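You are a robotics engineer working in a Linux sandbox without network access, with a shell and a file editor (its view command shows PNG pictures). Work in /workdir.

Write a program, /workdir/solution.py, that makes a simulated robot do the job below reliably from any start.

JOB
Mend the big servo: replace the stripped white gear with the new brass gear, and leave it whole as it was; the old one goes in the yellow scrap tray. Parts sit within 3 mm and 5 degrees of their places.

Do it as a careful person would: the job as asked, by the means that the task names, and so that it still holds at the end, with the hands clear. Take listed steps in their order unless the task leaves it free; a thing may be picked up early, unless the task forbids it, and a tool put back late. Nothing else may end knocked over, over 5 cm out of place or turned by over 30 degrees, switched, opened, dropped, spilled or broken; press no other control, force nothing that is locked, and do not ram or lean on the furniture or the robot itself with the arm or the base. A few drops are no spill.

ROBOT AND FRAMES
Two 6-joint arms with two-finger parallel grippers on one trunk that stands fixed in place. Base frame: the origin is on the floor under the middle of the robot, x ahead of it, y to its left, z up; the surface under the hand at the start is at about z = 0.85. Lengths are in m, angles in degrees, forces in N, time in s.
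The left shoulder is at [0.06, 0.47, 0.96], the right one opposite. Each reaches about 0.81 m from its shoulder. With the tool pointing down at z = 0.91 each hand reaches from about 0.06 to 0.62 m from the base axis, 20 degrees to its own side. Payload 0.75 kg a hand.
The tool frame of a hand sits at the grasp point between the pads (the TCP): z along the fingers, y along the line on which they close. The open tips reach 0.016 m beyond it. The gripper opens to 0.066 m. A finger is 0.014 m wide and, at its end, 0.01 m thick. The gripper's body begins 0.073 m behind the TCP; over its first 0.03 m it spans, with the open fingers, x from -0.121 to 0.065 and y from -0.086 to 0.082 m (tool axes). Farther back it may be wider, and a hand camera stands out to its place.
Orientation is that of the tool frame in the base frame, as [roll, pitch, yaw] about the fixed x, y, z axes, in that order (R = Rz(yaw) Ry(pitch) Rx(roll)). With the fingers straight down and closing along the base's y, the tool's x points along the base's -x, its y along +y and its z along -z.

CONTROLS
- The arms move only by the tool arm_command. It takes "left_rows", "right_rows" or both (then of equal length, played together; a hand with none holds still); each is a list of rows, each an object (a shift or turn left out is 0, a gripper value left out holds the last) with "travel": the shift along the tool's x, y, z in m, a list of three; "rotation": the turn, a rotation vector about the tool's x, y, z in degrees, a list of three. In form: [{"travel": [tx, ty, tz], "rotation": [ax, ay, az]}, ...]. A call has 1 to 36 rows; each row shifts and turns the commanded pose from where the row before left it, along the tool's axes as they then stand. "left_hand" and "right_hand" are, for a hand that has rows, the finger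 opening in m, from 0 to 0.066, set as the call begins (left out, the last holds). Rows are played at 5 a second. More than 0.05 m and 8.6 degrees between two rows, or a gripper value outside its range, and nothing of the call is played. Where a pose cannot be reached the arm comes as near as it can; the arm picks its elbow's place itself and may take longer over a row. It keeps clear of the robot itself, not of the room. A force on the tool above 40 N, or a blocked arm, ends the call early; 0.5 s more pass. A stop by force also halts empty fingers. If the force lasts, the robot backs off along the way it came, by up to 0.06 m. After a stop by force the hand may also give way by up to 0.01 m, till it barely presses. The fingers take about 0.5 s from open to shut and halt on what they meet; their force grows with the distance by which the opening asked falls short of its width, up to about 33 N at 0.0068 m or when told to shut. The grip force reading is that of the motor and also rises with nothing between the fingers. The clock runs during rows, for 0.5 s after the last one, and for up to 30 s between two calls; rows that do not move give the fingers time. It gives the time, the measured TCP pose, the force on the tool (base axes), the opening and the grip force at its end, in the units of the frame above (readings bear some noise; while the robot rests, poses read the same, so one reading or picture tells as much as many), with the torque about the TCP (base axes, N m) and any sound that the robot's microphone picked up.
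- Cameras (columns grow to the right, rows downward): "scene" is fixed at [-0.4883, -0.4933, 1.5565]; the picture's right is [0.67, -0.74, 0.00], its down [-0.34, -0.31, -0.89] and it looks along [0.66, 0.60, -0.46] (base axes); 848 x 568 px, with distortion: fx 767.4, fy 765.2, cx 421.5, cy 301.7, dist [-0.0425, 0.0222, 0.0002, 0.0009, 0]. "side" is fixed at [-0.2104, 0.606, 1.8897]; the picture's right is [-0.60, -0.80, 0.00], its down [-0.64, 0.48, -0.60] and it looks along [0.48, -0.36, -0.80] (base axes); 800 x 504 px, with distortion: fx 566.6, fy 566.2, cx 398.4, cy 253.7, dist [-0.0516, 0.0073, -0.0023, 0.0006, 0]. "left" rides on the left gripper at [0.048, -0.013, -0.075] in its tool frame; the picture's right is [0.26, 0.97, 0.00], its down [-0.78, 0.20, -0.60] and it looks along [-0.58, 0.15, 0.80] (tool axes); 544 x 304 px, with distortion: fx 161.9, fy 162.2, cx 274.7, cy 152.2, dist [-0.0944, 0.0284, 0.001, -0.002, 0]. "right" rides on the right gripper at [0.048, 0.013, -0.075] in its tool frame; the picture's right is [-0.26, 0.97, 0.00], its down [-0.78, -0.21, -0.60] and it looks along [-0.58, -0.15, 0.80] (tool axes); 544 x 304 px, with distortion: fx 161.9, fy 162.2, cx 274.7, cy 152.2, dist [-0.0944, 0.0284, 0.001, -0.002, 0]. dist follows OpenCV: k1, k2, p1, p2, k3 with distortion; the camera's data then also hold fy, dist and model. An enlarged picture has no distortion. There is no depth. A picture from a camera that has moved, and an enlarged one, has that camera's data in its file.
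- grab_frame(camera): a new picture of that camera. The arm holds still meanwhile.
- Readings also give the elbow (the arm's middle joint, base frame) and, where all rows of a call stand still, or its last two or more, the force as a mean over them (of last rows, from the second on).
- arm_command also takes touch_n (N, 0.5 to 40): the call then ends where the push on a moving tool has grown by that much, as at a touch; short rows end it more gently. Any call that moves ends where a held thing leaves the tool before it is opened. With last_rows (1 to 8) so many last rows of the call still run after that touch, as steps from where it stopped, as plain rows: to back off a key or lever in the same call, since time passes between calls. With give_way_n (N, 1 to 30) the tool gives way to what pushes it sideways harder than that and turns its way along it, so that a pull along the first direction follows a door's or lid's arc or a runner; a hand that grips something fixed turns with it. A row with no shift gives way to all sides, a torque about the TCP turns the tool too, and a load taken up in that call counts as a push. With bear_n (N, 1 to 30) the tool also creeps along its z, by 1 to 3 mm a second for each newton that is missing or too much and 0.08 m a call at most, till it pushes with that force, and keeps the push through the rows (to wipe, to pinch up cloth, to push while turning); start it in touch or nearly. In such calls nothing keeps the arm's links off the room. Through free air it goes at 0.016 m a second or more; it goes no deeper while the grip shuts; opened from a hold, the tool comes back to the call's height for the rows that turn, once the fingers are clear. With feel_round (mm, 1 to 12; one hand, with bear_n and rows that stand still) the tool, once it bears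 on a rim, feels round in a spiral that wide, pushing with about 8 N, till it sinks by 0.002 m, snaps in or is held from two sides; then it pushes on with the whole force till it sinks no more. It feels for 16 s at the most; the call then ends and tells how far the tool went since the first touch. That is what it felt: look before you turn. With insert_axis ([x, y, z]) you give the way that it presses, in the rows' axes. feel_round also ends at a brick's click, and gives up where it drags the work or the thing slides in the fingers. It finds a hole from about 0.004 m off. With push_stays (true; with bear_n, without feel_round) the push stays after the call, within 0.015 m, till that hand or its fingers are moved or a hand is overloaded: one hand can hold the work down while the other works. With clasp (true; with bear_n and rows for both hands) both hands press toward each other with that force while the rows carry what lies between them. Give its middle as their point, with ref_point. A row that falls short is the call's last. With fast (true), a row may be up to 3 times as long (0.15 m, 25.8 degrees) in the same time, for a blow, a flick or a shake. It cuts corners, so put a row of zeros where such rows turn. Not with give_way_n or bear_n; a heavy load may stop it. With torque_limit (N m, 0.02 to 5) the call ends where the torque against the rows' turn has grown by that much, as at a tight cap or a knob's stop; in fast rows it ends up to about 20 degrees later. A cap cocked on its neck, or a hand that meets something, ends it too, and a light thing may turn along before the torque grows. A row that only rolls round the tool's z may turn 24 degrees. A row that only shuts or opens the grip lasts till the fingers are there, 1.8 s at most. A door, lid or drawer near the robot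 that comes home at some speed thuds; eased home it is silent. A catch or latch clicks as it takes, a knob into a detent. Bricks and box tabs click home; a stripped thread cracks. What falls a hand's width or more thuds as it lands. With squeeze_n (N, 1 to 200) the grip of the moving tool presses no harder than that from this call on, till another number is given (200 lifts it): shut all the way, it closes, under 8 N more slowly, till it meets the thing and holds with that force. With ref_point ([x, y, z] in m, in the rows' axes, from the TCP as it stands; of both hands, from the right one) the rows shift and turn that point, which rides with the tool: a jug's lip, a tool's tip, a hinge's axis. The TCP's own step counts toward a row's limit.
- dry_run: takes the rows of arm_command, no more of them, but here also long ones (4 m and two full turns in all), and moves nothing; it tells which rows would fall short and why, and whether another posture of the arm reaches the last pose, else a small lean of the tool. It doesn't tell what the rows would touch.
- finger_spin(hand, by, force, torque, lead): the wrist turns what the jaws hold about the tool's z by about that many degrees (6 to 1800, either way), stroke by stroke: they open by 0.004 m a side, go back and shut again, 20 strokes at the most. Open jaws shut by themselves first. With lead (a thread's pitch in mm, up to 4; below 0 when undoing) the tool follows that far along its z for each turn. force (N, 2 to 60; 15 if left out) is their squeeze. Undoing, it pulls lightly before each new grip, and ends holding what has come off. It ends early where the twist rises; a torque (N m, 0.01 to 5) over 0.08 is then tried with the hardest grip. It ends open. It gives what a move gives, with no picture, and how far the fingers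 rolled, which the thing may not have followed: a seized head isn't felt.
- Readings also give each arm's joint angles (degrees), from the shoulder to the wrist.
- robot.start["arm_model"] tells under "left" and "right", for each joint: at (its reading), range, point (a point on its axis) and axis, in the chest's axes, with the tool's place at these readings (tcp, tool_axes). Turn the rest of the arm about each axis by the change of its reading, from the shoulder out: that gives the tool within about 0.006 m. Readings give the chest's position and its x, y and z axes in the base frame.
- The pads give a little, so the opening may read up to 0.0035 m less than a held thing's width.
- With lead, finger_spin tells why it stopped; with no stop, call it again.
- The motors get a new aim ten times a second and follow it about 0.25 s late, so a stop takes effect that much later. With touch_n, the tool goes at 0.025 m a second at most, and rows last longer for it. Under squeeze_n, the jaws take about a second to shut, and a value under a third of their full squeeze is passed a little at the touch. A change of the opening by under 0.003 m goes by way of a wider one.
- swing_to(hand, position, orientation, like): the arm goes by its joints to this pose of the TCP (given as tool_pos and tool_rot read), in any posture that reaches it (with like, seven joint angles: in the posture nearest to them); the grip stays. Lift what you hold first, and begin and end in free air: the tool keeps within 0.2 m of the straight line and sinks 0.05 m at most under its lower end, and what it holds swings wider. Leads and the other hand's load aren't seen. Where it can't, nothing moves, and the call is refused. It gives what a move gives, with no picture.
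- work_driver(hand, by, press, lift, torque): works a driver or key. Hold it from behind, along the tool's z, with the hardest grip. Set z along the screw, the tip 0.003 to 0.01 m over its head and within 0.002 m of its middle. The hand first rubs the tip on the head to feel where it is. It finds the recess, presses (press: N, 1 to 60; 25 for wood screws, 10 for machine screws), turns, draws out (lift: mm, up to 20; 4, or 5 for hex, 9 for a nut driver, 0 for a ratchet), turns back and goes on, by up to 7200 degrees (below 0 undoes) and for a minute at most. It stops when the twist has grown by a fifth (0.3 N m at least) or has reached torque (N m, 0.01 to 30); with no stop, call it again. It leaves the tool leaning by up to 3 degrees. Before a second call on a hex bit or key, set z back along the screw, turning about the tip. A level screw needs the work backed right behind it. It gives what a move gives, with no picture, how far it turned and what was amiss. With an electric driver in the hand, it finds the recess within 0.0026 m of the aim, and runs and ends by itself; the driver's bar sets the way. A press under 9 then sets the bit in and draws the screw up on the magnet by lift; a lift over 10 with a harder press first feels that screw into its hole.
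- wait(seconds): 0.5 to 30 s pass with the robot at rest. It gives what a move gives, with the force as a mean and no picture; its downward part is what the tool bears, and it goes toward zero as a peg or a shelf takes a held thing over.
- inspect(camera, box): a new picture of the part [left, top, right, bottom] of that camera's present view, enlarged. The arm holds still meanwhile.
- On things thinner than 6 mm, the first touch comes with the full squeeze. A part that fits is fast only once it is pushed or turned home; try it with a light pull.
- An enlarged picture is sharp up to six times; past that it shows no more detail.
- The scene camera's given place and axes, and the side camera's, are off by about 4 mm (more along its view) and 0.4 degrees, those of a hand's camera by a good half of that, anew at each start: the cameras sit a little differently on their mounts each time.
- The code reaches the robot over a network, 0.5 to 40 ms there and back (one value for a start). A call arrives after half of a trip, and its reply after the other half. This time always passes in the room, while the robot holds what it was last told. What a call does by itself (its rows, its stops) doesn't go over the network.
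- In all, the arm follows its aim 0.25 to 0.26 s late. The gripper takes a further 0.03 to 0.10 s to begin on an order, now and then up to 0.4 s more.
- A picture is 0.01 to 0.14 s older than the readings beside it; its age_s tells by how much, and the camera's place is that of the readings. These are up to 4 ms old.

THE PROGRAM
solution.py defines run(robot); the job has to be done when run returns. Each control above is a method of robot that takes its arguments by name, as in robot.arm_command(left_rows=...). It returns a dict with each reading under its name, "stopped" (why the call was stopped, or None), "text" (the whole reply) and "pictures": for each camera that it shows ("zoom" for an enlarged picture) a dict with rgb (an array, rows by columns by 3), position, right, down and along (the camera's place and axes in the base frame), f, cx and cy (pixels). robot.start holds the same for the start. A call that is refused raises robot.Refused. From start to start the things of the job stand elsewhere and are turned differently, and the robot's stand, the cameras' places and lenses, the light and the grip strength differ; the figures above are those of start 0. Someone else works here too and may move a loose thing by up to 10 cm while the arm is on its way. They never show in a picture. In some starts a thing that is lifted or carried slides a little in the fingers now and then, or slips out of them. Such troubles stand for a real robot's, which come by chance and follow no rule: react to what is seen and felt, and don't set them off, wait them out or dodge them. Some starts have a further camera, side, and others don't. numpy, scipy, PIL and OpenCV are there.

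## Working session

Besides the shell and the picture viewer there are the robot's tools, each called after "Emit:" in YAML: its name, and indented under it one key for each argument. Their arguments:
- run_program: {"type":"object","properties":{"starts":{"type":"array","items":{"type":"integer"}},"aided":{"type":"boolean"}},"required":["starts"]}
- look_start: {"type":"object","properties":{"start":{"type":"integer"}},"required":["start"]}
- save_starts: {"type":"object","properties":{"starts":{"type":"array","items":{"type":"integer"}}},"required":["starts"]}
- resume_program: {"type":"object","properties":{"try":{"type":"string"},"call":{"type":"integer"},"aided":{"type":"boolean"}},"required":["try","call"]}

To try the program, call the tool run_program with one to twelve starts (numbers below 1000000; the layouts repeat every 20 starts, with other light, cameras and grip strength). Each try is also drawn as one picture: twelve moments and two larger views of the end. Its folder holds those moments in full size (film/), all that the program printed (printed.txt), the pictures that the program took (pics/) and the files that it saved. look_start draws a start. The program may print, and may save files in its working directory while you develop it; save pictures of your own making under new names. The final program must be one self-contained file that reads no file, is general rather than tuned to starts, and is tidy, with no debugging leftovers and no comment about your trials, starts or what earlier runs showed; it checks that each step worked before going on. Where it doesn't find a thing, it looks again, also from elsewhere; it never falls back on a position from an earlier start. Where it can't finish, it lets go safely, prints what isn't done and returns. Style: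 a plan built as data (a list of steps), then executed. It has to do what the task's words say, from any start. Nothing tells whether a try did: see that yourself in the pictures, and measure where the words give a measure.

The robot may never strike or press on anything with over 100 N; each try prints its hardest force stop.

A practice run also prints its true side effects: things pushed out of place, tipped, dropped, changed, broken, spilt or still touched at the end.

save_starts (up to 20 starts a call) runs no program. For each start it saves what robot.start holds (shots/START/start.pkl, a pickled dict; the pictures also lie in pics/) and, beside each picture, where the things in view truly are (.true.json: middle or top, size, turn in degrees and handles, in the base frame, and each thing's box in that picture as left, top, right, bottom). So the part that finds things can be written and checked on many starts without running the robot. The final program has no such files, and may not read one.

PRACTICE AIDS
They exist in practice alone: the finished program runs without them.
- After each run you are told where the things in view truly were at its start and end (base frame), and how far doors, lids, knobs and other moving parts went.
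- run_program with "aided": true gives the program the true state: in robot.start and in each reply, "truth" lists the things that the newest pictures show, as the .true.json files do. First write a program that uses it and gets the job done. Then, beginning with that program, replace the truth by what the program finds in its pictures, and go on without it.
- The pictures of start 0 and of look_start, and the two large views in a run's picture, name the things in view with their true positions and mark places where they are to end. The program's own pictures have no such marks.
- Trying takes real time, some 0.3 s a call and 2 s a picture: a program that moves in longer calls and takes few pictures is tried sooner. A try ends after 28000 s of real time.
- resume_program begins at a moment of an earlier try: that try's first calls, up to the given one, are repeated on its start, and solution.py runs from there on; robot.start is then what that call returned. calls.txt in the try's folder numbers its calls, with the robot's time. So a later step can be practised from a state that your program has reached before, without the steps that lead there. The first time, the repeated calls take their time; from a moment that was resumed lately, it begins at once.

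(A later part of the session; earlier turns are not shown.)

View /workdir/v/a.png

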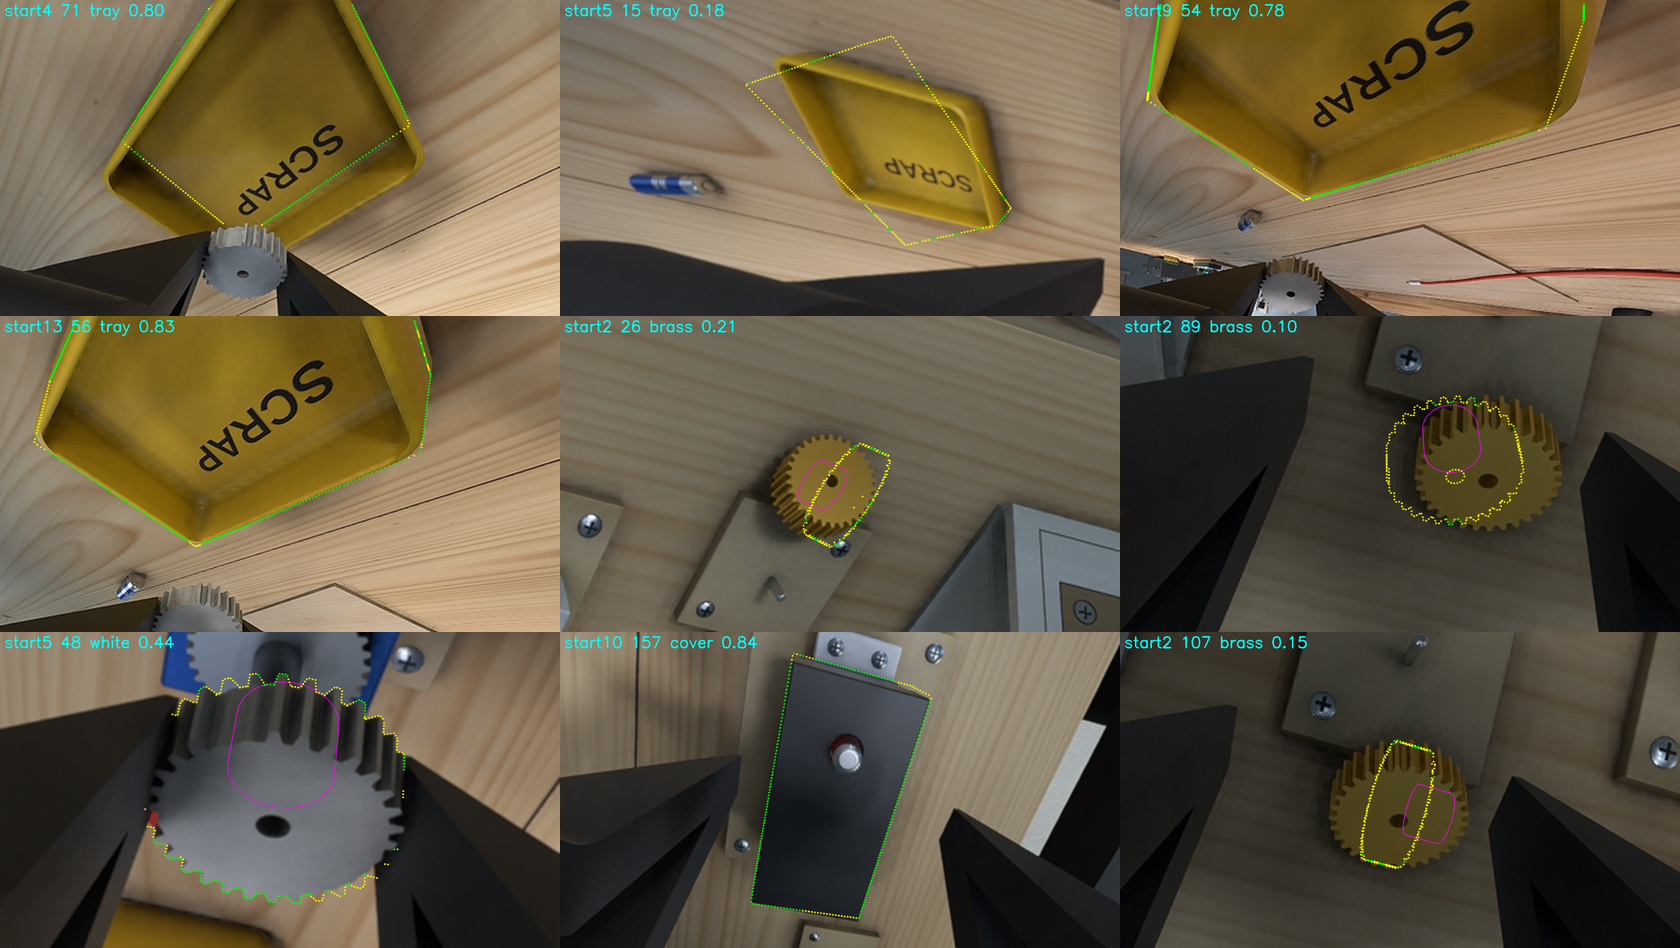

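```bash
cd /workdir && ls && wc -l src/*.py devtools.py && cat src/a_geom.py src/b_model.py src/b_parts.py
```

```text
an.py
build.sh
cal1.py
cal2.py
cal3.py
cal4.py
cs.py
cv1.py
dev0.py
devtools.py
fs.py
hv.py
kin.py
mont.py
pics
plot.py
runs
sec.sh
shots
solution.py
src
src_old
start0
t.py
t_trial.py
tr.sh
v
vis.py
   84 src/a_geom.py
   99 src/b_model.py
   32 src/b_parts.py
  274 src/c_vision.py
  114 src/d_arm.py
   77 src/e_hand.py
   46 src/f_bench.py
   59 src/g_things.py
  456 src/h_job.py
   70 devtools.py
 1311 total
from itertools import product

import cv2
import numpy as np
from scipy.ndimage import binary_closing, binary_opening, distance_transform_edt, gaussian_filter1d, map_coordinates
from scipy.spatial import ConvexHull
from scipy.spatial.transform import Rotation

MM = 0.001
UP = np.array([0.0, 0.0, 1.0])


class Trouble(Exception):
    """Something did not work out."""


# ---------------------------------------------------------------- poses

def pose(position=(0, 0, 0), rotation=None):
    T = np.eye(4)
    T[:3, 3] = position
    if rotation is not None:
        T[:3, :3] = rotation
    return T


def turn(axis, degrees):
    return Rotation.from_euler(axis, degrees, degrees=True).as_matrix()


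def from_rotvec(v):
    return Rotation.from_rotvec(v).as_matrix()


def to_rotvec(R):
    return Rotation.from_matrix(R).as_rotvec()


def apply(T, points):
    return np.asarray(points) @ T[:3, :3].T + T[:3, 3]


def inverse(T):
    return pose(-T[:3, :3].T @ T[:3, 3], T[:3, :3].T)


def shifted(T, by):
    return pose(T[:3, 3] + by, T[:3, :3])


def toward(heading):
    return turn('z', heading)[:, 0]


def yaw_of(T):
    return np.degrees(np.arctan2(T[1, 0] - T[0, 1], T[0, 0] + T[1, 1]))


def tilt_of(T):
    return np.degrees(np.arccos(np.clip(T[2, 2], -1, 1)))


def wrapped(angle, period=360.0):
    return (angle + period / 2) % period - period / 2


def length(v):
    return float(np.linalg.norm(v))


def between(A, B, share):
    return pose(A[:3, 3] + share * (B[:3, 3] - A[:3, 3]),
                from_rotvec(share * to_rotvec(B[:3, :3] @ A[:3, :3].T)) @ A[:3, :3])


def apart(A, B):
    """Distance in m and in degrees."""
    return length(B[:3, 3] - A[:3, 3]), np.degrees(length(to_rotvec(B[:3, :3] @ A[:3, :3].T)))


def millimetres(*values):
    return np.array(values, float) * MM


# ---------------------------------------------------------------- the things, measured in mm

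class Shape:
    """Convex pieces of one tone. With no tone it only hides others; a flat marking hides nothing."""

    def __init__(self, name, pieces, tone=None, weight=1.0, seen_where=None):
        self.name, self.pieces, self.tone, self.weight, self.seen_where = name, pieces, tone, weight, seen_where
        corners = np.concatenate(pieces)
        self.solid = np.ptp(corners[:, 2]) > 0
        if self.solid:
            self.faces = np.unique(ConvexHull(corners).equations.round(7), axis=0)

    def placed(self, T):
        return [apply(T, piece) for piece in self.pieces]

    def moved(self, T):
        seen_where = self.seen_where and (lambda points: self.seen_where(apply(inverse(T), points)))
        return Shape(self.name, self.placed(T), self.tone, self.weight, seen_where)

    def gap(self, T, points):
        """How far the points lie outside this shape, when it stands at T."""
        return (apply(inverse(T), points) @ self.faces[:, :3].T + self.faces[:, 3]).max(-1)

    def hides(self, T, eye, points):
        """Which of the points lie clearly behind this shape, when it stands at T."""
        if not self.solid:
            return np.zeros(len(points), bool)
        eye, points = apply(inverse(T), eye), apply(inverse(T), points)
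        distance = np.linalg.norm(points - eye, axis=1)
        rate = (points - eye) @ self.faces[:, :3].T / distance[:, None]
        crossing = -(self.faces[:, :3] @ eye + self.faces[:, 3]) / np.where(abs(rate) > 1e-9, rate, 1e-9)
        enters = np.where(rate < -1e-9, crossing, 0).max(1)
        leaves = np.where(rate >= -1e-9, crossing, np.inf).min(1)
        return (enters < leaves) & (enters < distance - 3 * MM)


def prism(outline, *levels):
    return np.array([[x, y, z] for z in levels for x, y in outline], float) * MM


def box(half_x, y0, y1, *levels):
    return prism([(-half_x, y0), (half_x, y0), (half_x, y1), (-half_x, y1)], *levels)


def disc(x, y, radius, *levels, corners=24):
    angles = np.arange(corners) * 2 * np.pi / corners
    return prism(np.stack([x + radius * np.cos(angles), y + radius * np.sin(angles)], 1), *levels)


def toothed(count, root, tip, root_half, tip_half, *levels):
    tooth = np.array([(root - 0.2, -root_half), (tip, -tip_half), (tip, tip_half), (root - 0.2, root_half)])
    return [disc(0, 0, root, *levels, corners=2 * count)] + [
        prism(tooth @ turn('z', 360 * k / count)[:2, :2].T, *levels) for k in range(count)]


def lattice(xs, ys, zs):
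    return np.array(list(product(xs, ys, zs)), float) * MM


def standing(shapes, T):
    return [(shape, T) for shape in shapes]


def corners_of(shapes, T=np.eye(4)):
    return np.concatenate([piece for shape in shapes for piece in shape.placed(T)])


def pieces_of(pairs):
    return [piece for shape, T in pairs for piece in shape.placed(T)]


def finger(side, opening):
    """In the grip frame: the tool's axes, set midway between the edges of the two fingertips."""
    corners = [(-5.15, 0, 0), (5.15, 0, 0), (5.15, 0.5, 0),
               (-19.8, 4, -41), (12.8, 4, -41), (12.8, 20, -41), (-19.8, 20, -41)]
    return (np.array(corners) * MM + [0, opening / 2, 0]) * [1, side, 1]


def fingers(opening):
    return [Shape('finger', [finger(side, opening)], 'dark', seen_where=lambda p: p[:, 2] > -28 * MM)
            for side in (1, -1)]


def finger_roots(opening):
    root = prism([(-24, 4), (15, 4), (15, 46), (-24, 46)], -38, -62) + [0, opening / 2, 0]
    return [Shape('finger', [root * [1, side, 1]]) for side in (1, -1)]


def hand_skin(opening):
    """Points all over the fingers, their rail, the camera, the motor and the wrist."""
    tip, knuckle = lattice((-6, 6), (0, 4), (0,)), lattice((-37, 22), (5, 27), (-62,))
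    one = np.concatenate([tip + share * (knuckle - tip) for share in np.linspace(0, 1, 7)]) + [0, opening / 2, 0]
    return np.concatenate([one, one * [1, -1, 1],
                           lattice((-30, 28), (-86, -57, -28, 0, 28, 57, 86), (-85, -120)),
                           lattice((65,), (-35, -10, 15), (-90, -112)),
                           lattice((-70, -100, -128), (-28, 0, 28), (-115, -165)),
                           disc(0, 0, 38, -170, -245, corners=8)])


# The servo's frame has its origin amid the top of the blue case, with the output shaft toward -y.
# A loose part's frame has its origin amid its underside.

BENCH = -50 * MM
SHAFT = (0, -19)
PIN = (0, 1.1)

MOUNT = ([Shape('block', [box(14.9, 38 * end, 50 * end, -20.2, -44)], 'pale', seen_where=lambda p: abs(p[:, 1]) > 39 * MM)
          for end in (1, -1)]
         + [Shape('screw', [disc(32.25 * side, 52.2 * end, 3.4, -43.6)], 'grey') for side in (1, -1) for end in (1, -1)]
         + [Shape('case', [box(19, -38, 38, -0.1, -44)]), Shape('plate', [box(38, -58, 58, -44, -50)])])
WORKS = ([Shape('top', [box(18.6, -37.6, 37.6, 0)], 'blue'),
          Shape('pinion', [disc(0, 18.5, 4.3, 8, 16)]),
          Shape('output gear', [disc(*SHAFT, 14.7, 0.5, 7.5)])]
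         + [Shape('dowel', [disc(14 * side, 33.1, 2.1, 0, 4.2)], 'not blue', 0.5) for side in (1, -1)])
OUTPUT_SHAFT = [Shape('shaft', [disc(*SHAFT, 4, 7.5, 34)])]

COVER = [Shape('cover', [box(19, -38, 38, 0, 24)], 'dark')]
HORN = ([Shape('horn', [np.concatenate([disc(0, 0, 16, 7.8, 15.3, corners=48), disc(0, 0, 15.3, 16, corners=48)])], 'red'),
         Shape('hub', [disc(0, 0, 8, 0, 8)])]
        + [Shape('hole', [disc(11.05 * np.sin(a), 11.05 * np.cos(a), 0.97, 16.01, corners=12)], 'dark')
           for a in np.arange(6) * np.pi / 3])
TEETH = toothed(30, 12.49, 13.93, 0.88, 0.39, 7.96, 16)
BRASS = [Shape('wheel', TEETH, 'brass'), Shape('bore', [disc(0, 0, 1.88, 16)], 'dark'),
         Shape('small wheel', [disc(0, 0, 6, 0, 8)])]
WHITE = [Shape('wheel', TEETH, 'white'), Shape('small wheel', [disc(0, 0, 6, 0, 8)])]
TRAY = [Shape('tray', [box(40, -50, 50, 0, 25)], 'brass')]
TRAY_FLOOR = 4 * MM
TRAY_WALLS = ([Shape('wall', [lattice((37 * side, 40 * side), (-50, 50), (0, 25))]) for side in (1, -1)]
              + [Shape('wall', [box(40, 47 * end, 50 * end, 0, 25)]) for end in (1, -1)])
```

```bash
cd /workdir && cat src/c_vision.py
```

```text
# ---------------------------------------------------------------- pictures

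def tone_map(rgb, tone):
    """A picture in which things of that tone are brighter than what lies round them."""
    r, g, b = rgb[..., 0], rgb[..., 1], rgb[..., 2]
    if tone == 'dark':
        return -(r + g + b) / 3
    if tone == 'blue':
        return b - r
    if tone == 'not blue':
        return r - b
    if tone == 'red':
        return r - g
    if tone == 'white':
        return 2 * np.minimum(r, b) - r
    if tone == 'grey':
        return 100 * (b + 15) / (r + 25)
    if tone == 'pale':
        return b - 0.6 * r
    return 0.8 * g - 1.2 * b


def colour_mask(rgb, colour):
    """The pixels of that colour, judged against the wood that fills most of a wide picture."""
    smooth = cv2.GaussianBlur(rgb, (0, 0), 0.7) + 4
    warm = smooth[(smooth[..., 0] > 1.15 * smooth[..., 2]) & (smooth[..., 0] > smooth[..., 1])]
    r, g, b = np.moveaxis(smooth / np.median(warm if len(warm) else smooth[0], axis=0), -1, 0)
    return {'wood': (r > 0.8 * b) & (r > 0.35),
            'red': (r > 1.6 * g) & (r > 1.3 * b),
            'yellow': (g > 1.28 * b) & (g > 0.85 * r),
            'white': (r < 0.83 * b) & (b > 0.8),
            'black': (r < 0.83 * b) & (r < 0.5)}[colour]


class View:
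    """One picture without distortion, and where its camera stood."""

    def __init__(self, picture, place=None):
        self.f, self.centre = picture['f'], np.array([picture['cx'], picture['cy']])
        rgb = picture['rgb']
        if 'dist' in picture:
            given = np.array([[self.f, 0, self.centre[0]], [0, picture['fy'], self.centre[1]], [0, 0, 1]])
            square = np.array([[self.f, 0, self.centre[0]], [0, self.f, self.centre[1]], [0, 0, 1]])
            rgb = cv2.undistort(np.ascontiguousarray(rgb), given, np.array(picture['dist'], float), None, square)
        self.rgb = rgb.astype(np.float32)
        self.size = np.array(rgb.shape[1::-1])
        self.place = camera_place(picture) if place is None else place
        self.tones = {}

    def tone(self, name):
        if name not in self.tones:
            self.tones[name] = tone_map(self.rgb, name)
        return self.tones[name]

    def project(self, points):
        local = apply(inverse(self.place), points)
        return self.centre + self.f * local[..., :2] / np.maximum(local[..., 2:], 0.004)

    def depth(self, point):
        return float((point - self.place[:3, 3]) @ self.place[:3, 2])

    def shows(self, pixels, margin=0):
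        return np.all((pixels >= margin) & (pixels <= self.size - 1 - margin), axis=-1)

    def on_level(self, pixels, z):
        """Where the rays through these pixels meet the level z."""
        flat = (np.asarray(pixels, float) - self.centre) / self.f
        rays = np.concatenate([flat, np.ones_like(flat[..., :1])], -1) @ self.place[:3, :3].T
        return self.place[:3, 3] + rays * (z - self.place[2, 3]) / np.minimum(rays[..., 2:], -1e-3)

    def mask(self, pieces, grow=0):
        """The pixels that these convex pieces (corners in the room) cover."""
        canvas = np.zeros(self.size[::-1], np.uint8)
        for piece in pieces:
            hull = cv2.convexHull(np.clip(self.project(piece), -4000, 4000).astype(np.float32))
            cv2.fillConvexPoly(canvas, np.round(hull * 16).astype(np.int32), 1, shift=4)
        if grow:
            canvas = cv2.dilate(canvas, cv2.getStructuringElement(cv2.MORPH_ELLIPSE, (2 * grow + 1,) * 2))
        return canvas.astype(bool)

    def patches(self, mask, level, smallest, largest):
        """The places on that level of the mask's patches of a fitting size."""
        _, _, stats, middles = cv2.connectedComponentsWithStats(mask.astype(np.uint8))
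        return [point for point, (_, _, width, height, area) in zip(self.on_level(middles[1:], level), stats[1:])
                if smallest < np.sqrt(area) * self.depth(point) / self.f and max(width, height) * self.depth(point) / self.f < largest]

    def pick(self, image, pixels):
        index = np.clip(np.round(pixels).astype(int), 0, self.size - 1)
        return image[index[..., 1], index[..., 0]]


def camera_place(picture):
    axes = np.array([picture['right'], picture['down'], picture['along']]).T
    return pose(picture['position'], Rotation.from_matrix(axes).as_matrix())


class Camera:
    """A camera that stands fixed in the room."""

    def __init__(self, robot, name):
        self.robot, self.name, self.lens = robot, name, robot.start['pictures'][name]
        self.place = camera_place(self.lens)

    def look(self, points=None, zoom=6.0):
        """A new picture that holds these points, enlarged as far as they allow."""
        size = np.array(self.lens['rgb'].shape[1::-1], float)
        low, high = np.zeros(2), size
        if points is not None:
            local = apply(inverse(self.place), np.reshape(points, (-1, 3)))
            flat = np.clip(local[:, :2] / np.maximum(local[:, 2:], 0.01), -1.8, 1.8)
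            square = np.minimum((flat ** 2).sum(1, keepdims=True), 3.0)
            k1, k2 = self.lens.get('dist', [0, 0])[:2]
            pixels = self.lens['f'] * flat * (1 + k1 * square + k2 * square ** 2) + [self.lens['cx'], self.lens['cy']]
            low, high = np.clip(pixels.min(0) - 6, 0, size), np.clip(pixels.max(0) + 6, 0, size)
            half = np.maximum(high - low, size / zoom) / 2
            middle = np.clip((low + high) / 2, half, size - half)
            low, high = middle - half, middle + half
        reply = self.robot.inspect(camera=self.name, box=[int(round(v)) for v in (*low, *high)])
        return View(reply['pictures']['zoom'], self.place)


# ---------------------------------------------------------------- fitting a model's outline to pictures

class Outline:
    """The points of one shape's silhouette that a view can show; others are (shape, pose) pairs round it."""

    def __init__(self, view, shape, T, others, spacing):
        ends = []
        for piece in shape.pieces:
            pixels = view.project(apply(T, piece)).astype(np.float32)
            hull = cv2.convexHull(pixels, clockwise=False, returnPoints=False)[:, 0]
            ends.append(np.stack([piece[hull], piece[np.roll(hull, -1)]], 1))
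        ends = np.concatenate(ends)
        pixels = view.project(apply(T, ends))
        along = pixels[:, 1] - pixels[:, 0]
        spans = np.linalg.norm(along, axis=1) + 1e-9
        total = np.concatenate([[0], np.cumsum(spans)])
        marks = np.arange(spacing / 2, total[-1], min(spacing, total[-1] / 12))
        edge = np.searchsorted(total, marks) - 1
        share = ((marks - total[edge]) / spans[edge])[:, None]
        points = ends[edge, 0] + share * (ends[edge, 1] - ends[edge, 0])
        normals = np.stack([along[edge, 1], -along[edge, 0]], 1) / spans[edge, None]
        pixels = view.project(apply(T, points))
        keep = view.shows(pixels, 4)
        alike = [piece for other, place in others if other.tone == shape.tone and other.solid and shape.solid
                 for piece in other.placed(place)]
        if alike or len(shape.pieces) > 1:
            keep &= ~view.pick(view.mask(alike + shape.placed(T)), pixels + 2.5 * normals)
        across = normals @ view.place[:3, :2].T * 1.2 * MM
        probes = apply(T, points) + np.array([across, -across])
        for other, place in others:
            keep &= ~other.hides(place, view.place[:3, 3], probes.reshape(-1, 3)).reshape(2, -1).any(0)
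        if shape.seen_where is not None:
            keep &= shape.seen_where(points)
        self.view, self.shape = view, shape
        self.points, self.normals, self.pixels = points[keep], normals[keep], pixels[keep]

    def slopes(self, offsets, blur):
        """How steeply the shape's tone falls outward, at these offsets along each normal."""
        sideways = self.normals[:, ::-1] * [1, -1]
        grid = (self.pixels[:, None, None] + offsets[None, :, None, None] * self.normals[:, None, None]
                + np.array([-1.0, 0.0, 1.0])[None, None, :, None] * sideways[:, None, None])
        values = map_coordinates(self.view.tone(self.shape.tone), [grid[..., 1], grid[..., 0]],
                                 order=1, mode='nearest').mean(-1)
        step = offsets[1] - offsets[0]
        return -gaussian_filter1d(values, blur / step, axis=1, order=1, mode='nearest') / step

    def search(self, reach):
        """Finds the edge near each point; sets its pixel and how far it is trusted."""
        offsets = np.arange(-reach - 3, reach + 3.01, 0.5)
        slopes = self.slopes(offsets, 0.8 + reach / 15)
        peaks = np.zeros_like(slopes)
        middle = slopes[:, 1:-1]
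        peaks[:, 1:-1] = middle * ((middle >= slopes[:, :-2]) & (middle > slopes[:, 2:]))
        nearness = np.exp(-0.5 * (offsets / reach) ** 2) * (abs(offsets) <= reach)
        best = np.clip(np.argmax(peaks * nearness, axis=1), 1, len(offsets) - 2)
        rows = np.arange(len(best))
        before, top, after = slopes[rows, best - 1], slopes[rows, best], slopes[rows, best + 1]
        fraction = np.clip(0.5 * (before - after) / np.minimum(before - 2 * top + after, -1e-6), -0.5, 0.5)
        self.found = self.pixels + (offsets[best] + 0.5 * fraction)[:, None] * self.normals
        strength = (peaks * (nearness > 0))[rows, best]
        self.trust = np.clip((strength - 0.8) / 2.5, 0, 1)


def outlines(views, shapes, T, others, spacing=3.0):
    """The visible silhouettes of a model at pose T."""
    lines = [Outline(view, shape, T, [(s, T) for s in shapes if s is not shape] + list(others), spacing)
             for view in views for shape in shapes if shape.tone]
    return [line for line in lines if len(line.points)]


def slide(view, shapes, T, others, reach):
    """Moves T across the view, by up to reach pixels, to where its outline meets the most edges."""
    steps = np.arange(-reach, reach + 1, max(1.0, reach / 25))
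    shifts = np.stack(np.meshgrid(steps, steps), -1).reshape(-1, 2)
    votes = np.zeros(len(shifts))
    free = ~view.mask([piece for shape, place in others if shape.name == 'finger' for piece in shape.placed(place)], 3)
    for outline in outlines([view], shapes, T, [], spacing=5.0):
        smooth = cv2.GaussianBlur(view.tone(outline.shape.tone), (0, 0), 1.0 + reach / 25)
        slope = np.stack(np.gradient(smooth)[::-1], -1) * free[..., None]
        slope /= np.linalg.norm(slope, axis=-1, keepdims=True) + 2.0
        pixels = outline.pixels[:, None] + shifts[None]
        fall = -np.einsum('psk,pk->ps', view.pick(slope, pixels), outline.normals) * view.shows(pixels)
        votes += outline.shape.weight * (np.maximum(fall, 0) ** 2).sum(0)
    best = shifts[np.argmax(votes * (1 - 0.1 * (shifts ** 2).sum(1) / reach ** 2))]
    return shifted(T, view.place[:3, :2] @ best * view.depth(T[:3, 3]) / view.f)


class Fit:
    """A model's pose, and the share of its visible outline that lies on edges of the pictures."""

    def __init__(self, T, support=0.0, count=0, error=9.0, shares=None):
        self.T, self.support, self.count, self.error, self.shares = T, support, count, error, shares or {}

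    def score(self):
        return self.support * self.count

    def good(self, support=0.6, count=25):
        return self.support >= support and self.count >= count


def fit(views, shapes, T, others=(), reaches=(8, 5, 3, 2), shift_sd=0.01, turn_sd=(5, 5, 5), prior=None):
    """Refines T so that the model's outline lies on the pictures' edges; it is held loosely to the prior."""
    prior = T if prior is None else prior
    stiffness = 1 / np.concatenate([np.broadcast_to(shift_sd, 3), np.radians(turn_sd)]) ** 2
    for reach in reaches:
        lines = outlines(views, shapes, T, others)
        if not lines:
            return Fit(T)
        for line in lines:
            line.search(reach)
        trust = np.concatenate([line.trust * line.shape.weight for line in lines])
        for step in range(5):
            gaps, rows = [], []
            for line in lines:
                points, view = apply(T, line.points), line.view
                pixels = view.project(points)
                gaps.append(np.sum((line.found - pixels) * line.normals, 1))
                pull = np.concatenate([view.f * line.normals,
                                       -np.sum((pixels - view.centre) * line.normals, 1)[:, None]], 1)
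                pull = pull @ view.place[:3, :3].T / ((points - view.place[:3, 3]) @ view.place[:3, 2])[:, None]
                rows.append(np.concatenate([pull, np.cross(points - T[:3, 3], pull)], 1))
            gap, J = np.concatenate(gaps), np.concatenate(rows)
            weight = trust / (1 + (gap / (reach * (0.5 if step < 2 else 0.25))) ** 2) ** 2
            drift = np.concatenate([T[:3, 3] - prior[:3, 3], to_rotvec(T[:3, :3] @ prior[:3, :3].T)])
            change = np.linalg.solve(J.T @ (J * weight[:, None]) + np.diag(stiffness),
                                     J.T @ (weight * gap) - stiffness * drift)
            T = pose(T[:3, 3] + change[:3], from_rotvec(change[3:]) @ T[:3, :3])
    hits = [(abs(g) < 1.2) & (line.trust > 0.2) for g, line in zip(gaps, lines)]
    shares = {}
    for line, hit in zip(lines, hits):
        shares.setdefault(line.shape.name, []).extend(hit)
    weights = np.concatenate([np.full(len(hit), line.shape.weight) for line, hit in zip(lines, hits)])
    hit = np.concatenate(hits)
    error = float(np.sqrt(np.mean(gap[hit] ** 2))) if hit.any() else 9.0
    return Fit(T, float(np.average(hit, weights=weights)), int(hit.sum()), error,
               {name: float(np.mean(values)) for name, values in shares.items()})


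def locate(view, shapes, T, others, within, turn_sd=(5, 5, 5), enough=0.9):
    """Fits a model that may stand up to within from T, from several first guesses if need be."""
    reach = max(int(within * view.f / view.depth(T[:3, 3])), 4)
    leans = [np.zeros(3), *(np.eye(3) * turn_sd * 0.7), *(np.eye(3) * turn_sd * -0.7)]
    best = Fit(T)
    for lean in leans:
        guess = slide(view, shapes, pose(T[:3, 3], from_rotvec(np.radians(lean)) @ T[:3, :3]), others, reach)
        found = fit([view], shapes, guess, others, (10, 7, 5, 3, 2), within, turn_sd, prior=T)
        if found.score() > best.score():
            best = found
        if best.good(enough):
            break
    return best
```

```bash
cd /workdir && cat src/d_arm.py src/e_hand.py
```

```text
# ---------------------------------------------------------------- moving an arm

class Linkage:
    """The six joints of one arm."""

    JOINTS = [0, 1, 3, 4, 5, 6]

    def __init__(self, model, chest):
        self.zero = np.radians(np.array(model['at'])[self.JOINTS])
        self.limits = np.radians(np.array(model['range'])[self.JOINTS])
        self.points = apply(chest, np.array(model['point'])[self.JOINTS])
        axes = np.array(model['axis'])[self.JOINTS] @ chest[:3, :3].T
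        self.axes = axes / np.linalg.norm(axes, axis=1, keepdims=True)
        self.tool = chest @ pose(model['tcp'], Rotation.from_matrix(np.array(model['tool_axes']).T).as_matrix())

    def forward(self, angles):
        """The tool's pose, and how it changes with each joint."""
        T, axes, points = np.eye(4), [], []
        turns = from_rotvec(self.axes * (angles - self.zero)[:, None])
        for axis, point, R in zip(self.axes, self.points, turns):
            axes.append(T[:3, :3] @ axis)
            points.append(apply(T, point))
            T = T @ pose(point - R @ point, R)
        T = T @ self.tool
        return T, np.vstack([np.cross(axes, T[:3, 3] - np.array(points)).T, np.array(axes).T])

    def solve(self, T, angles):
        """The joint angles, near the given ones, that bring the tool to T or closest to it."""
        for _ in range(30):
            now, J = self.forward(angles)
            error = np.concatenate([T[:3, 3] - now[:3, 3], to_rotvec(T[:3, :3] @ now[:3, :3].T)])
            if abs(error).max() < 1e-6:
                break
            step = np.linalg.solve(J.T @ J + 1e-5 * np.eye(6), J.T @ error)
            angles = angles + step * min(1.0, 0.3 / (abs(step).max() + 1e-12))
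            angles = np.clip(angles, self.limits[:, 0], self.limits[:, 1])
        return angles


class Arm:
    """Moves one arm to poses as its motors read them.

    A joint only turns once its aim leads it by some slack, so that is added in the direction of travel.
    The sag that is left is learnt from where each move ends.
    """

    SLACK = np.radians([0.1, 0.7, 0.4, 0.12, 0.25, 0.15])
    NOTICED = np.radians([0.04, 0.1, 0.15, 0.1, 0.15, 0.2])

    def __init__(self, robot, side):
        self.robot, self.side, self.heard = robot, side, []
        start = robot.start
        self.linkage = Linkage(start['arm_model'][side], pose(start['chest position'], np.array(start['chest axes']).T))
        self.shoulder = self.linkage.points[1]
        self.note(start)
        self.aim = self.tool
        self.sag, self.ways = np.zeros(6), np.zeros(6)

    def note(self, reply):
        self.reply = reply
        self.heard += [line for line in reply['text'].split('\n') if line.startswith('heard')]
        rotation = Rotation.from_euler('xyz', reply[self.side + '_tool_rot'], degrees=True).as_matrix()
        self.tool = pose(reply[self.side + '_tool_pos'], rotation)
        self.opening = reply[self.side + '_gripper_width']
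        read = np.radians(np.array(reply[self.side + '_joint angles'])[Linkage.JOINTS])
        self.angles = self.linkage.solve(self.tool, read)
        return reply

    def play(self, aims, **options):
        """Takes the aim through these poses."""
        rows = []
        for aim in aims:
            distance, angle = apart(self.aim, aim)
            count = int(max(distance / 0.045, angle / 8)) + 1
            for target in [between(self.aim, aim, (k + 1) / count) for k in range(count)]:
                step = inverse(self.aim) @ target
                rows.append({'travel': step[:3, 3].round(7).tolist(),
                             'rotation': np.degrees(to_rotvec(step[:3, :3])).round(5).tolist()})
                self.aim = target
        for first in range(0, len(rows), 36):
            reply = self.note(self.robot.arm_command(**{self.side + '_rows': rows[first:first + 36]}, **options))
            if reply['stopped']:
                self.aim = self.tool
                raise Trouble(f'the {self.side} arm stopped: {reply["stopped"]}')

    def follow(self, poses, learn=0.6, **options):
        """Takes the tool through these poses."""
        aims, angles = [], self.angles
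        for T in poses:
            before, angles = angles, self.linkage.solve(T, angles)
            share = np.clip(abs(angles - before) * len(poses) / self.NOTICED - 0.5, 0, 1)
            self.ways += share * (np.sign(angles - before) - self.ways)
            aims.append(self.linkage.forward(angles + self.sag + self.SLACK * self.ways)[0])
        self.play(aims + aims[-1:], **options)
        self.sag += learn * np.clip(angles - self.angles, -0.03, 0.03)

    def bearing(self, T):
        out = T[..., :2, 3] - self.shoulder[:2]
        return np.degrees(np.arctan2(out[..., 1], out[..., 0]))

    def roll(self, T):
        """Roughly the last joint's angle with the tool at T."""
        return wrapped(np.degrees(np.arctan2(-T[..., 0, 1], T[..., 1, 1])) - self.bearing(T))

    def course(self, A, B, step=0.02):
        """Poses along the straight way from A to B; the wrist rolls round the side on which it has no stop."""
        spin = self.roll(B) - self.roll(A) + wrapped(self.bearing(B) - self.bearing(A))
        unspun = pose(B[:3, 3], turn('z', -spin) @ B[:3, :3])
        distance, angle = apart(A, unspun)
        count = int(max(distance / step, np.hypot(angle, spin) / 6)) + 1
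        poses = [between(A, unspun, (k + 1) / count) for k in range(count)]
        return [pose(T[:3, 3], turn('z', spin * (k + 1) / count) @ T[:3, :3]) for k, T in enumerate(poses)]


# ---------------------------------------------------------------- the working hand

TIPS = pose(millimetres(3, -1.3, 16))
WRIST = millimetres(0, 0, -216)
WIDE_OPEN = 0.066


def grip_rotation(heading, lean):
    """Fingers down, the camera's side toward the heading, and the wrist leaning that way (or back, below 0)."""
    return turn('z', heading) @ turn('y', lean) @ np.diag([1.0, -1.0, -1.0])


class Hand:
    """The left hand, moved by its grip frame. What its camera sees corrects what the motors read."""

    def __init__(self, robot):
        self.arm, self.camera = Arm(robot, 'left'), Camera(robot, 'left')
        self.mount = inverse(self.arm.tool) @ self.camera.place
        self.tips, self.offset, self.twist = TIPS, np.zeros(3), np.eye(3)

    @property
    def pose(self):
        T = self.arm.tool @ self.tips
        return pose(T[:3, 3] + self.offset, self.twist @ T[:3, :3])

    @property
    def eye(self):
        return self.pose @ inverse(self.tips) @ self.mount

    def as_read(self, G):
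        return pose(G[:3, 3] - self.offset, self.twist.T @ G[:3, :3]) @ inverse(self.tips)

    def correct(self, seen, true):
        """Takes up the error by which a fixed thing was seen off its place."""
        G, T = true @ inverse(seen) @ self.pose, self.arm.tool @ self.tips
        self.offset, self.twist = G[:3, 3] - T[:3, 3], G[:3, :3] @ T[:3, :3].T

    def shapes(self):
        return standing(fingers(self.arm.opening) + finger_roots(self.arm.opening), self.pose)

    def look(self, points=None, zoom=6.0):
        self.camera.place = self.eye
        return self.camera.look(points, zoom)

    def calibrate(self):
        """Measures where the fingertips lie before the camera."""
        shapes = fingers(self.arm.opening)
        found = locate(self.look(corners_of(shapes, self.pose), 2), shapes, self.pose, [], 8 * MM, (0.1, 0.1, 0.1), 0.8)
        if not found.good(0.6):
            raise Trouble('the fingertips were not made out')
        self.tips = self.tips @ inverse(self.pose) @ found.T

    def stretch(self, grips):
        """How hard it is for the arm to hold each of these poses; 0 is at ease."""
        wrists = grips[:, :3, :3] @ WRIST + grips[:, :3, 3] - self.offset
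        too_far = np.linalg.norm(wrists - self.arm.shoulder, axis=1) - 0.57
        too_twisted = abs(self.arm.roll(grips)) - 155
        return (np.maximum(too_far, 0) / (3 * MM)) ** 2 + np.maximum(too_twisted, 0) ** 2

    def follow(self, grips, **options):
        self.arm.follow([self.as_read(G) for G in grips], **options)

    def move(self, G, step=0.02, **options):
        self.follow(self.arm.course(self.pose, G, step), **options)

    def reach(self, G, within=1.0 * MM, tries=4, **options):
        """Moves, and corrects until the hand is there; height may be off three times as far."""
        for _ in range(tries):
            miss = G[:3, 3] - self.pose[:3, 3]
            if length(miss[:2]) < within and abs(miss[2]) < 3 * within and apart(G, self.pose)[1] < 1:
                return
            self.move(G, **options)

    def open_to(self, opening, rows=3):
        self.arm.play([self.arm.aim] * rows, left_hand=min(opening, WIDE_OPEN))
```

```bash
cd /workdir && cat src/f_bench.py src/g_things.py
```

```text
# ---------------------------------------------------------------- room on the bench

class Bench:
    """A map of the bench top round the servo. Whatever hides its wood is taken to be tall."""

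    CELL, SPAN = 5 * MM, 0.4

    def __init__(self, servo):
        self.level = servo[2, 3] + BENCH
        self.corner = servo[:2, 3] - self.SPAN
        steps = np.arange(0, 2 * self.SPAN, self.CELL)
        xs, ys = np.meshgrid(self.corner[0] + steps, self.corner[1] + steps, indexing='ij')
        self.cells = np.stack([xs, ys, np.full_like(xs, self.level)], -1)
        self.wood, self.other = np.zeros((2, *xs.shape), bool)
        self.room = self.bare = np.full(xs.shape, self.SPAN)
        self.front = self.corner[0]

    def note(self, view, known):
        """Adds what a wide picture from the hand shows above the knuckles and beside the known shapes."""
        pixels = view.project(self.cells)
        seen = view.shows(pixels, 2) & (pixels[..., 1] < 0.65 * view.size[1])
        seen &= ~view.pick(view.mask(pieces_of(known), 5), pixels)
        wood = view.pick(colour_mask(view.rgb, 'wood'), pixels)
        self.wood |= seen & wood
        self.other |= seen & ~wood
        front = int(np.median(np.argmax(self.wood, 0)[self.wood.any(0)]))
        self.front = self.corner[0] + front * self.CELL
        tall = binary_closing(binary_opening(self.other, np.ones((3, 3))), np.ones((7, 7)))
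        tall[:front + 3] = False
        self.room = (distance_transform_edt(~tall) - distance_transform_edt(tall)) * self.CELL
        self.bare = distance_transform_edt(self.wood & ~self.other) * self.CELL

    def at(self, layer, points):
        index = np.clip(np.round((points[..., :2] - self.corner) / self.CELL).astype(int), 0, len(layer) - 1)
        return layer[index[..., 0], index[..., 1]]

    def crowding(self, poses, points, known, margin):
        """How badly points that ride with each pose crowd the bench and what stands on it; 0 is at ease."""
        points = np.einsum('gij,pj->gpi', poses[:, :3, :3], points) + poses[:, None, :3, 3]
        gaps = np.min([shape.gap(T, points).min(1) for shape, T in known if shape.solid], 0)
        lacks = [(30 * MM - self.at(self.room, points).min(1)) / (4 * MM),
                 (self.level + 3 * MM - points[..., 2].min(1)) / (0.4 * MM),
                 (margin - gaps) / (0.08 * margin)]
        return (np.maximum(lacks, 0) ** 2).sum(0)


# ---------------------------------------------------------------- the loose things

class Thing:
    """Something loose: its model, its colour, and the ways in which it can come to rest.

    It looks the same after a turn by its period, and a fit finds its turn from about `catch` degrees off.
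    """

    def __init__(self, name, shapes, colour, period, catch, tilts=(), support=0.7):
        self.name, self.shapes, self.colour, self.support = name, shapes, colour, support
        self.period, self.catch, self.tilts = period, catch, tilts
        self.corners = corners_of(shapes)
        self.middle = (self.corners.min(0) + self.corners.max(0)) / 2
        self.size = np.ptp(self.corners, axis=0).max()
        self.where, self.pose = 'bench', None

    def resting(self, rotation, point, level):
        """Its pose when it lies on that level, so turned, with its middle over the point."""
        return pose([*(point - rotation @ self.middle)[:2], level - (self.corners @ rotation[2]).min()], rotation)

    def rests(self):
        """The rotations in which it may be found: first the upright ones, then the others."""
        yaw = 0 if self.pose is None else yaw_of(self.pose)
        spins = wrapped(np.arange(0, self.period, 2 * self.catch), self.period)
        return ([turn('z', yaw + spin) for spin in sorted(spins, key=abs)],
                [turn('z', way) @ turn('y', tilt) for tilt in self.tilts for way in range(0, 360, 45 if tilt < 180 else 360)])

    def locate(self, view, T, others, within, turn_sd):
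        if self.period > 20:
            return locate(view, self.shapes, T, others, within, turn_sd, self.support)
        tries = [locate(view, self.shapes, T @ pose(rotation=turn('z', phase)), others, within, turn_sd, 0.0)
                 for phase in np.array([0, 1, -1]) * self.period / 3]
        return max(tries, key=Fit.score)


class Part(Thing):
    """A part of the servo: its seat, the height over it at which it engages, and how it is best gripped there."""

    def __init__(self, *thing, seat, entry, pinch, heading, lean, width, aside=0, snaps=True, **more):
        super().__init__(*thing, **more)
        self.seat, self.entry, self.aside = pose(millimetres(*seat)), entry * MM, aside * MM
        self.pinch, self.heading, self.lean, self.width = millimetres(*pinch), heading, lean, width * MM
        self.snaps, self.in_hand = snaps, None

    def grip(self, heading=0, lean=0):
        """The hand's pose in the part's frame, for a grip that differs by so much from the best one."""
        return pose(self.pinch, grip_rotation(self.heading + heading, self.lean + lean))


def servo_parts():
    gear = dict(seat=(*PIN, 0.3), entry=19, pinch=(0, 0, 7), heading=90, lean=20, aside=5, snaps=False, tilts=(42, 180, 90))
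    return (Part('horn', HORN, 'red', 60, 8, tilts=(44, 180, 90),
                 seat=(*SHAFT, 26.5), entry=8, pinch=(0, 0, 7), heading=-90, lean=-10, width=30.5),
            Part('cover', COVER, 'black', 180, 10,
                 seat=(0, 0, 0), entry=13, pinch=(0, -12, 12), heading=-90, lean=-10, width=37.4),
            Part('white gear', WHITE, 'white', 12, 6, support=0.45, width=24.8, **gear),
            Part('brass gear', BRASS, 'yellow', 12, 6, width=25.5, **gear))
```

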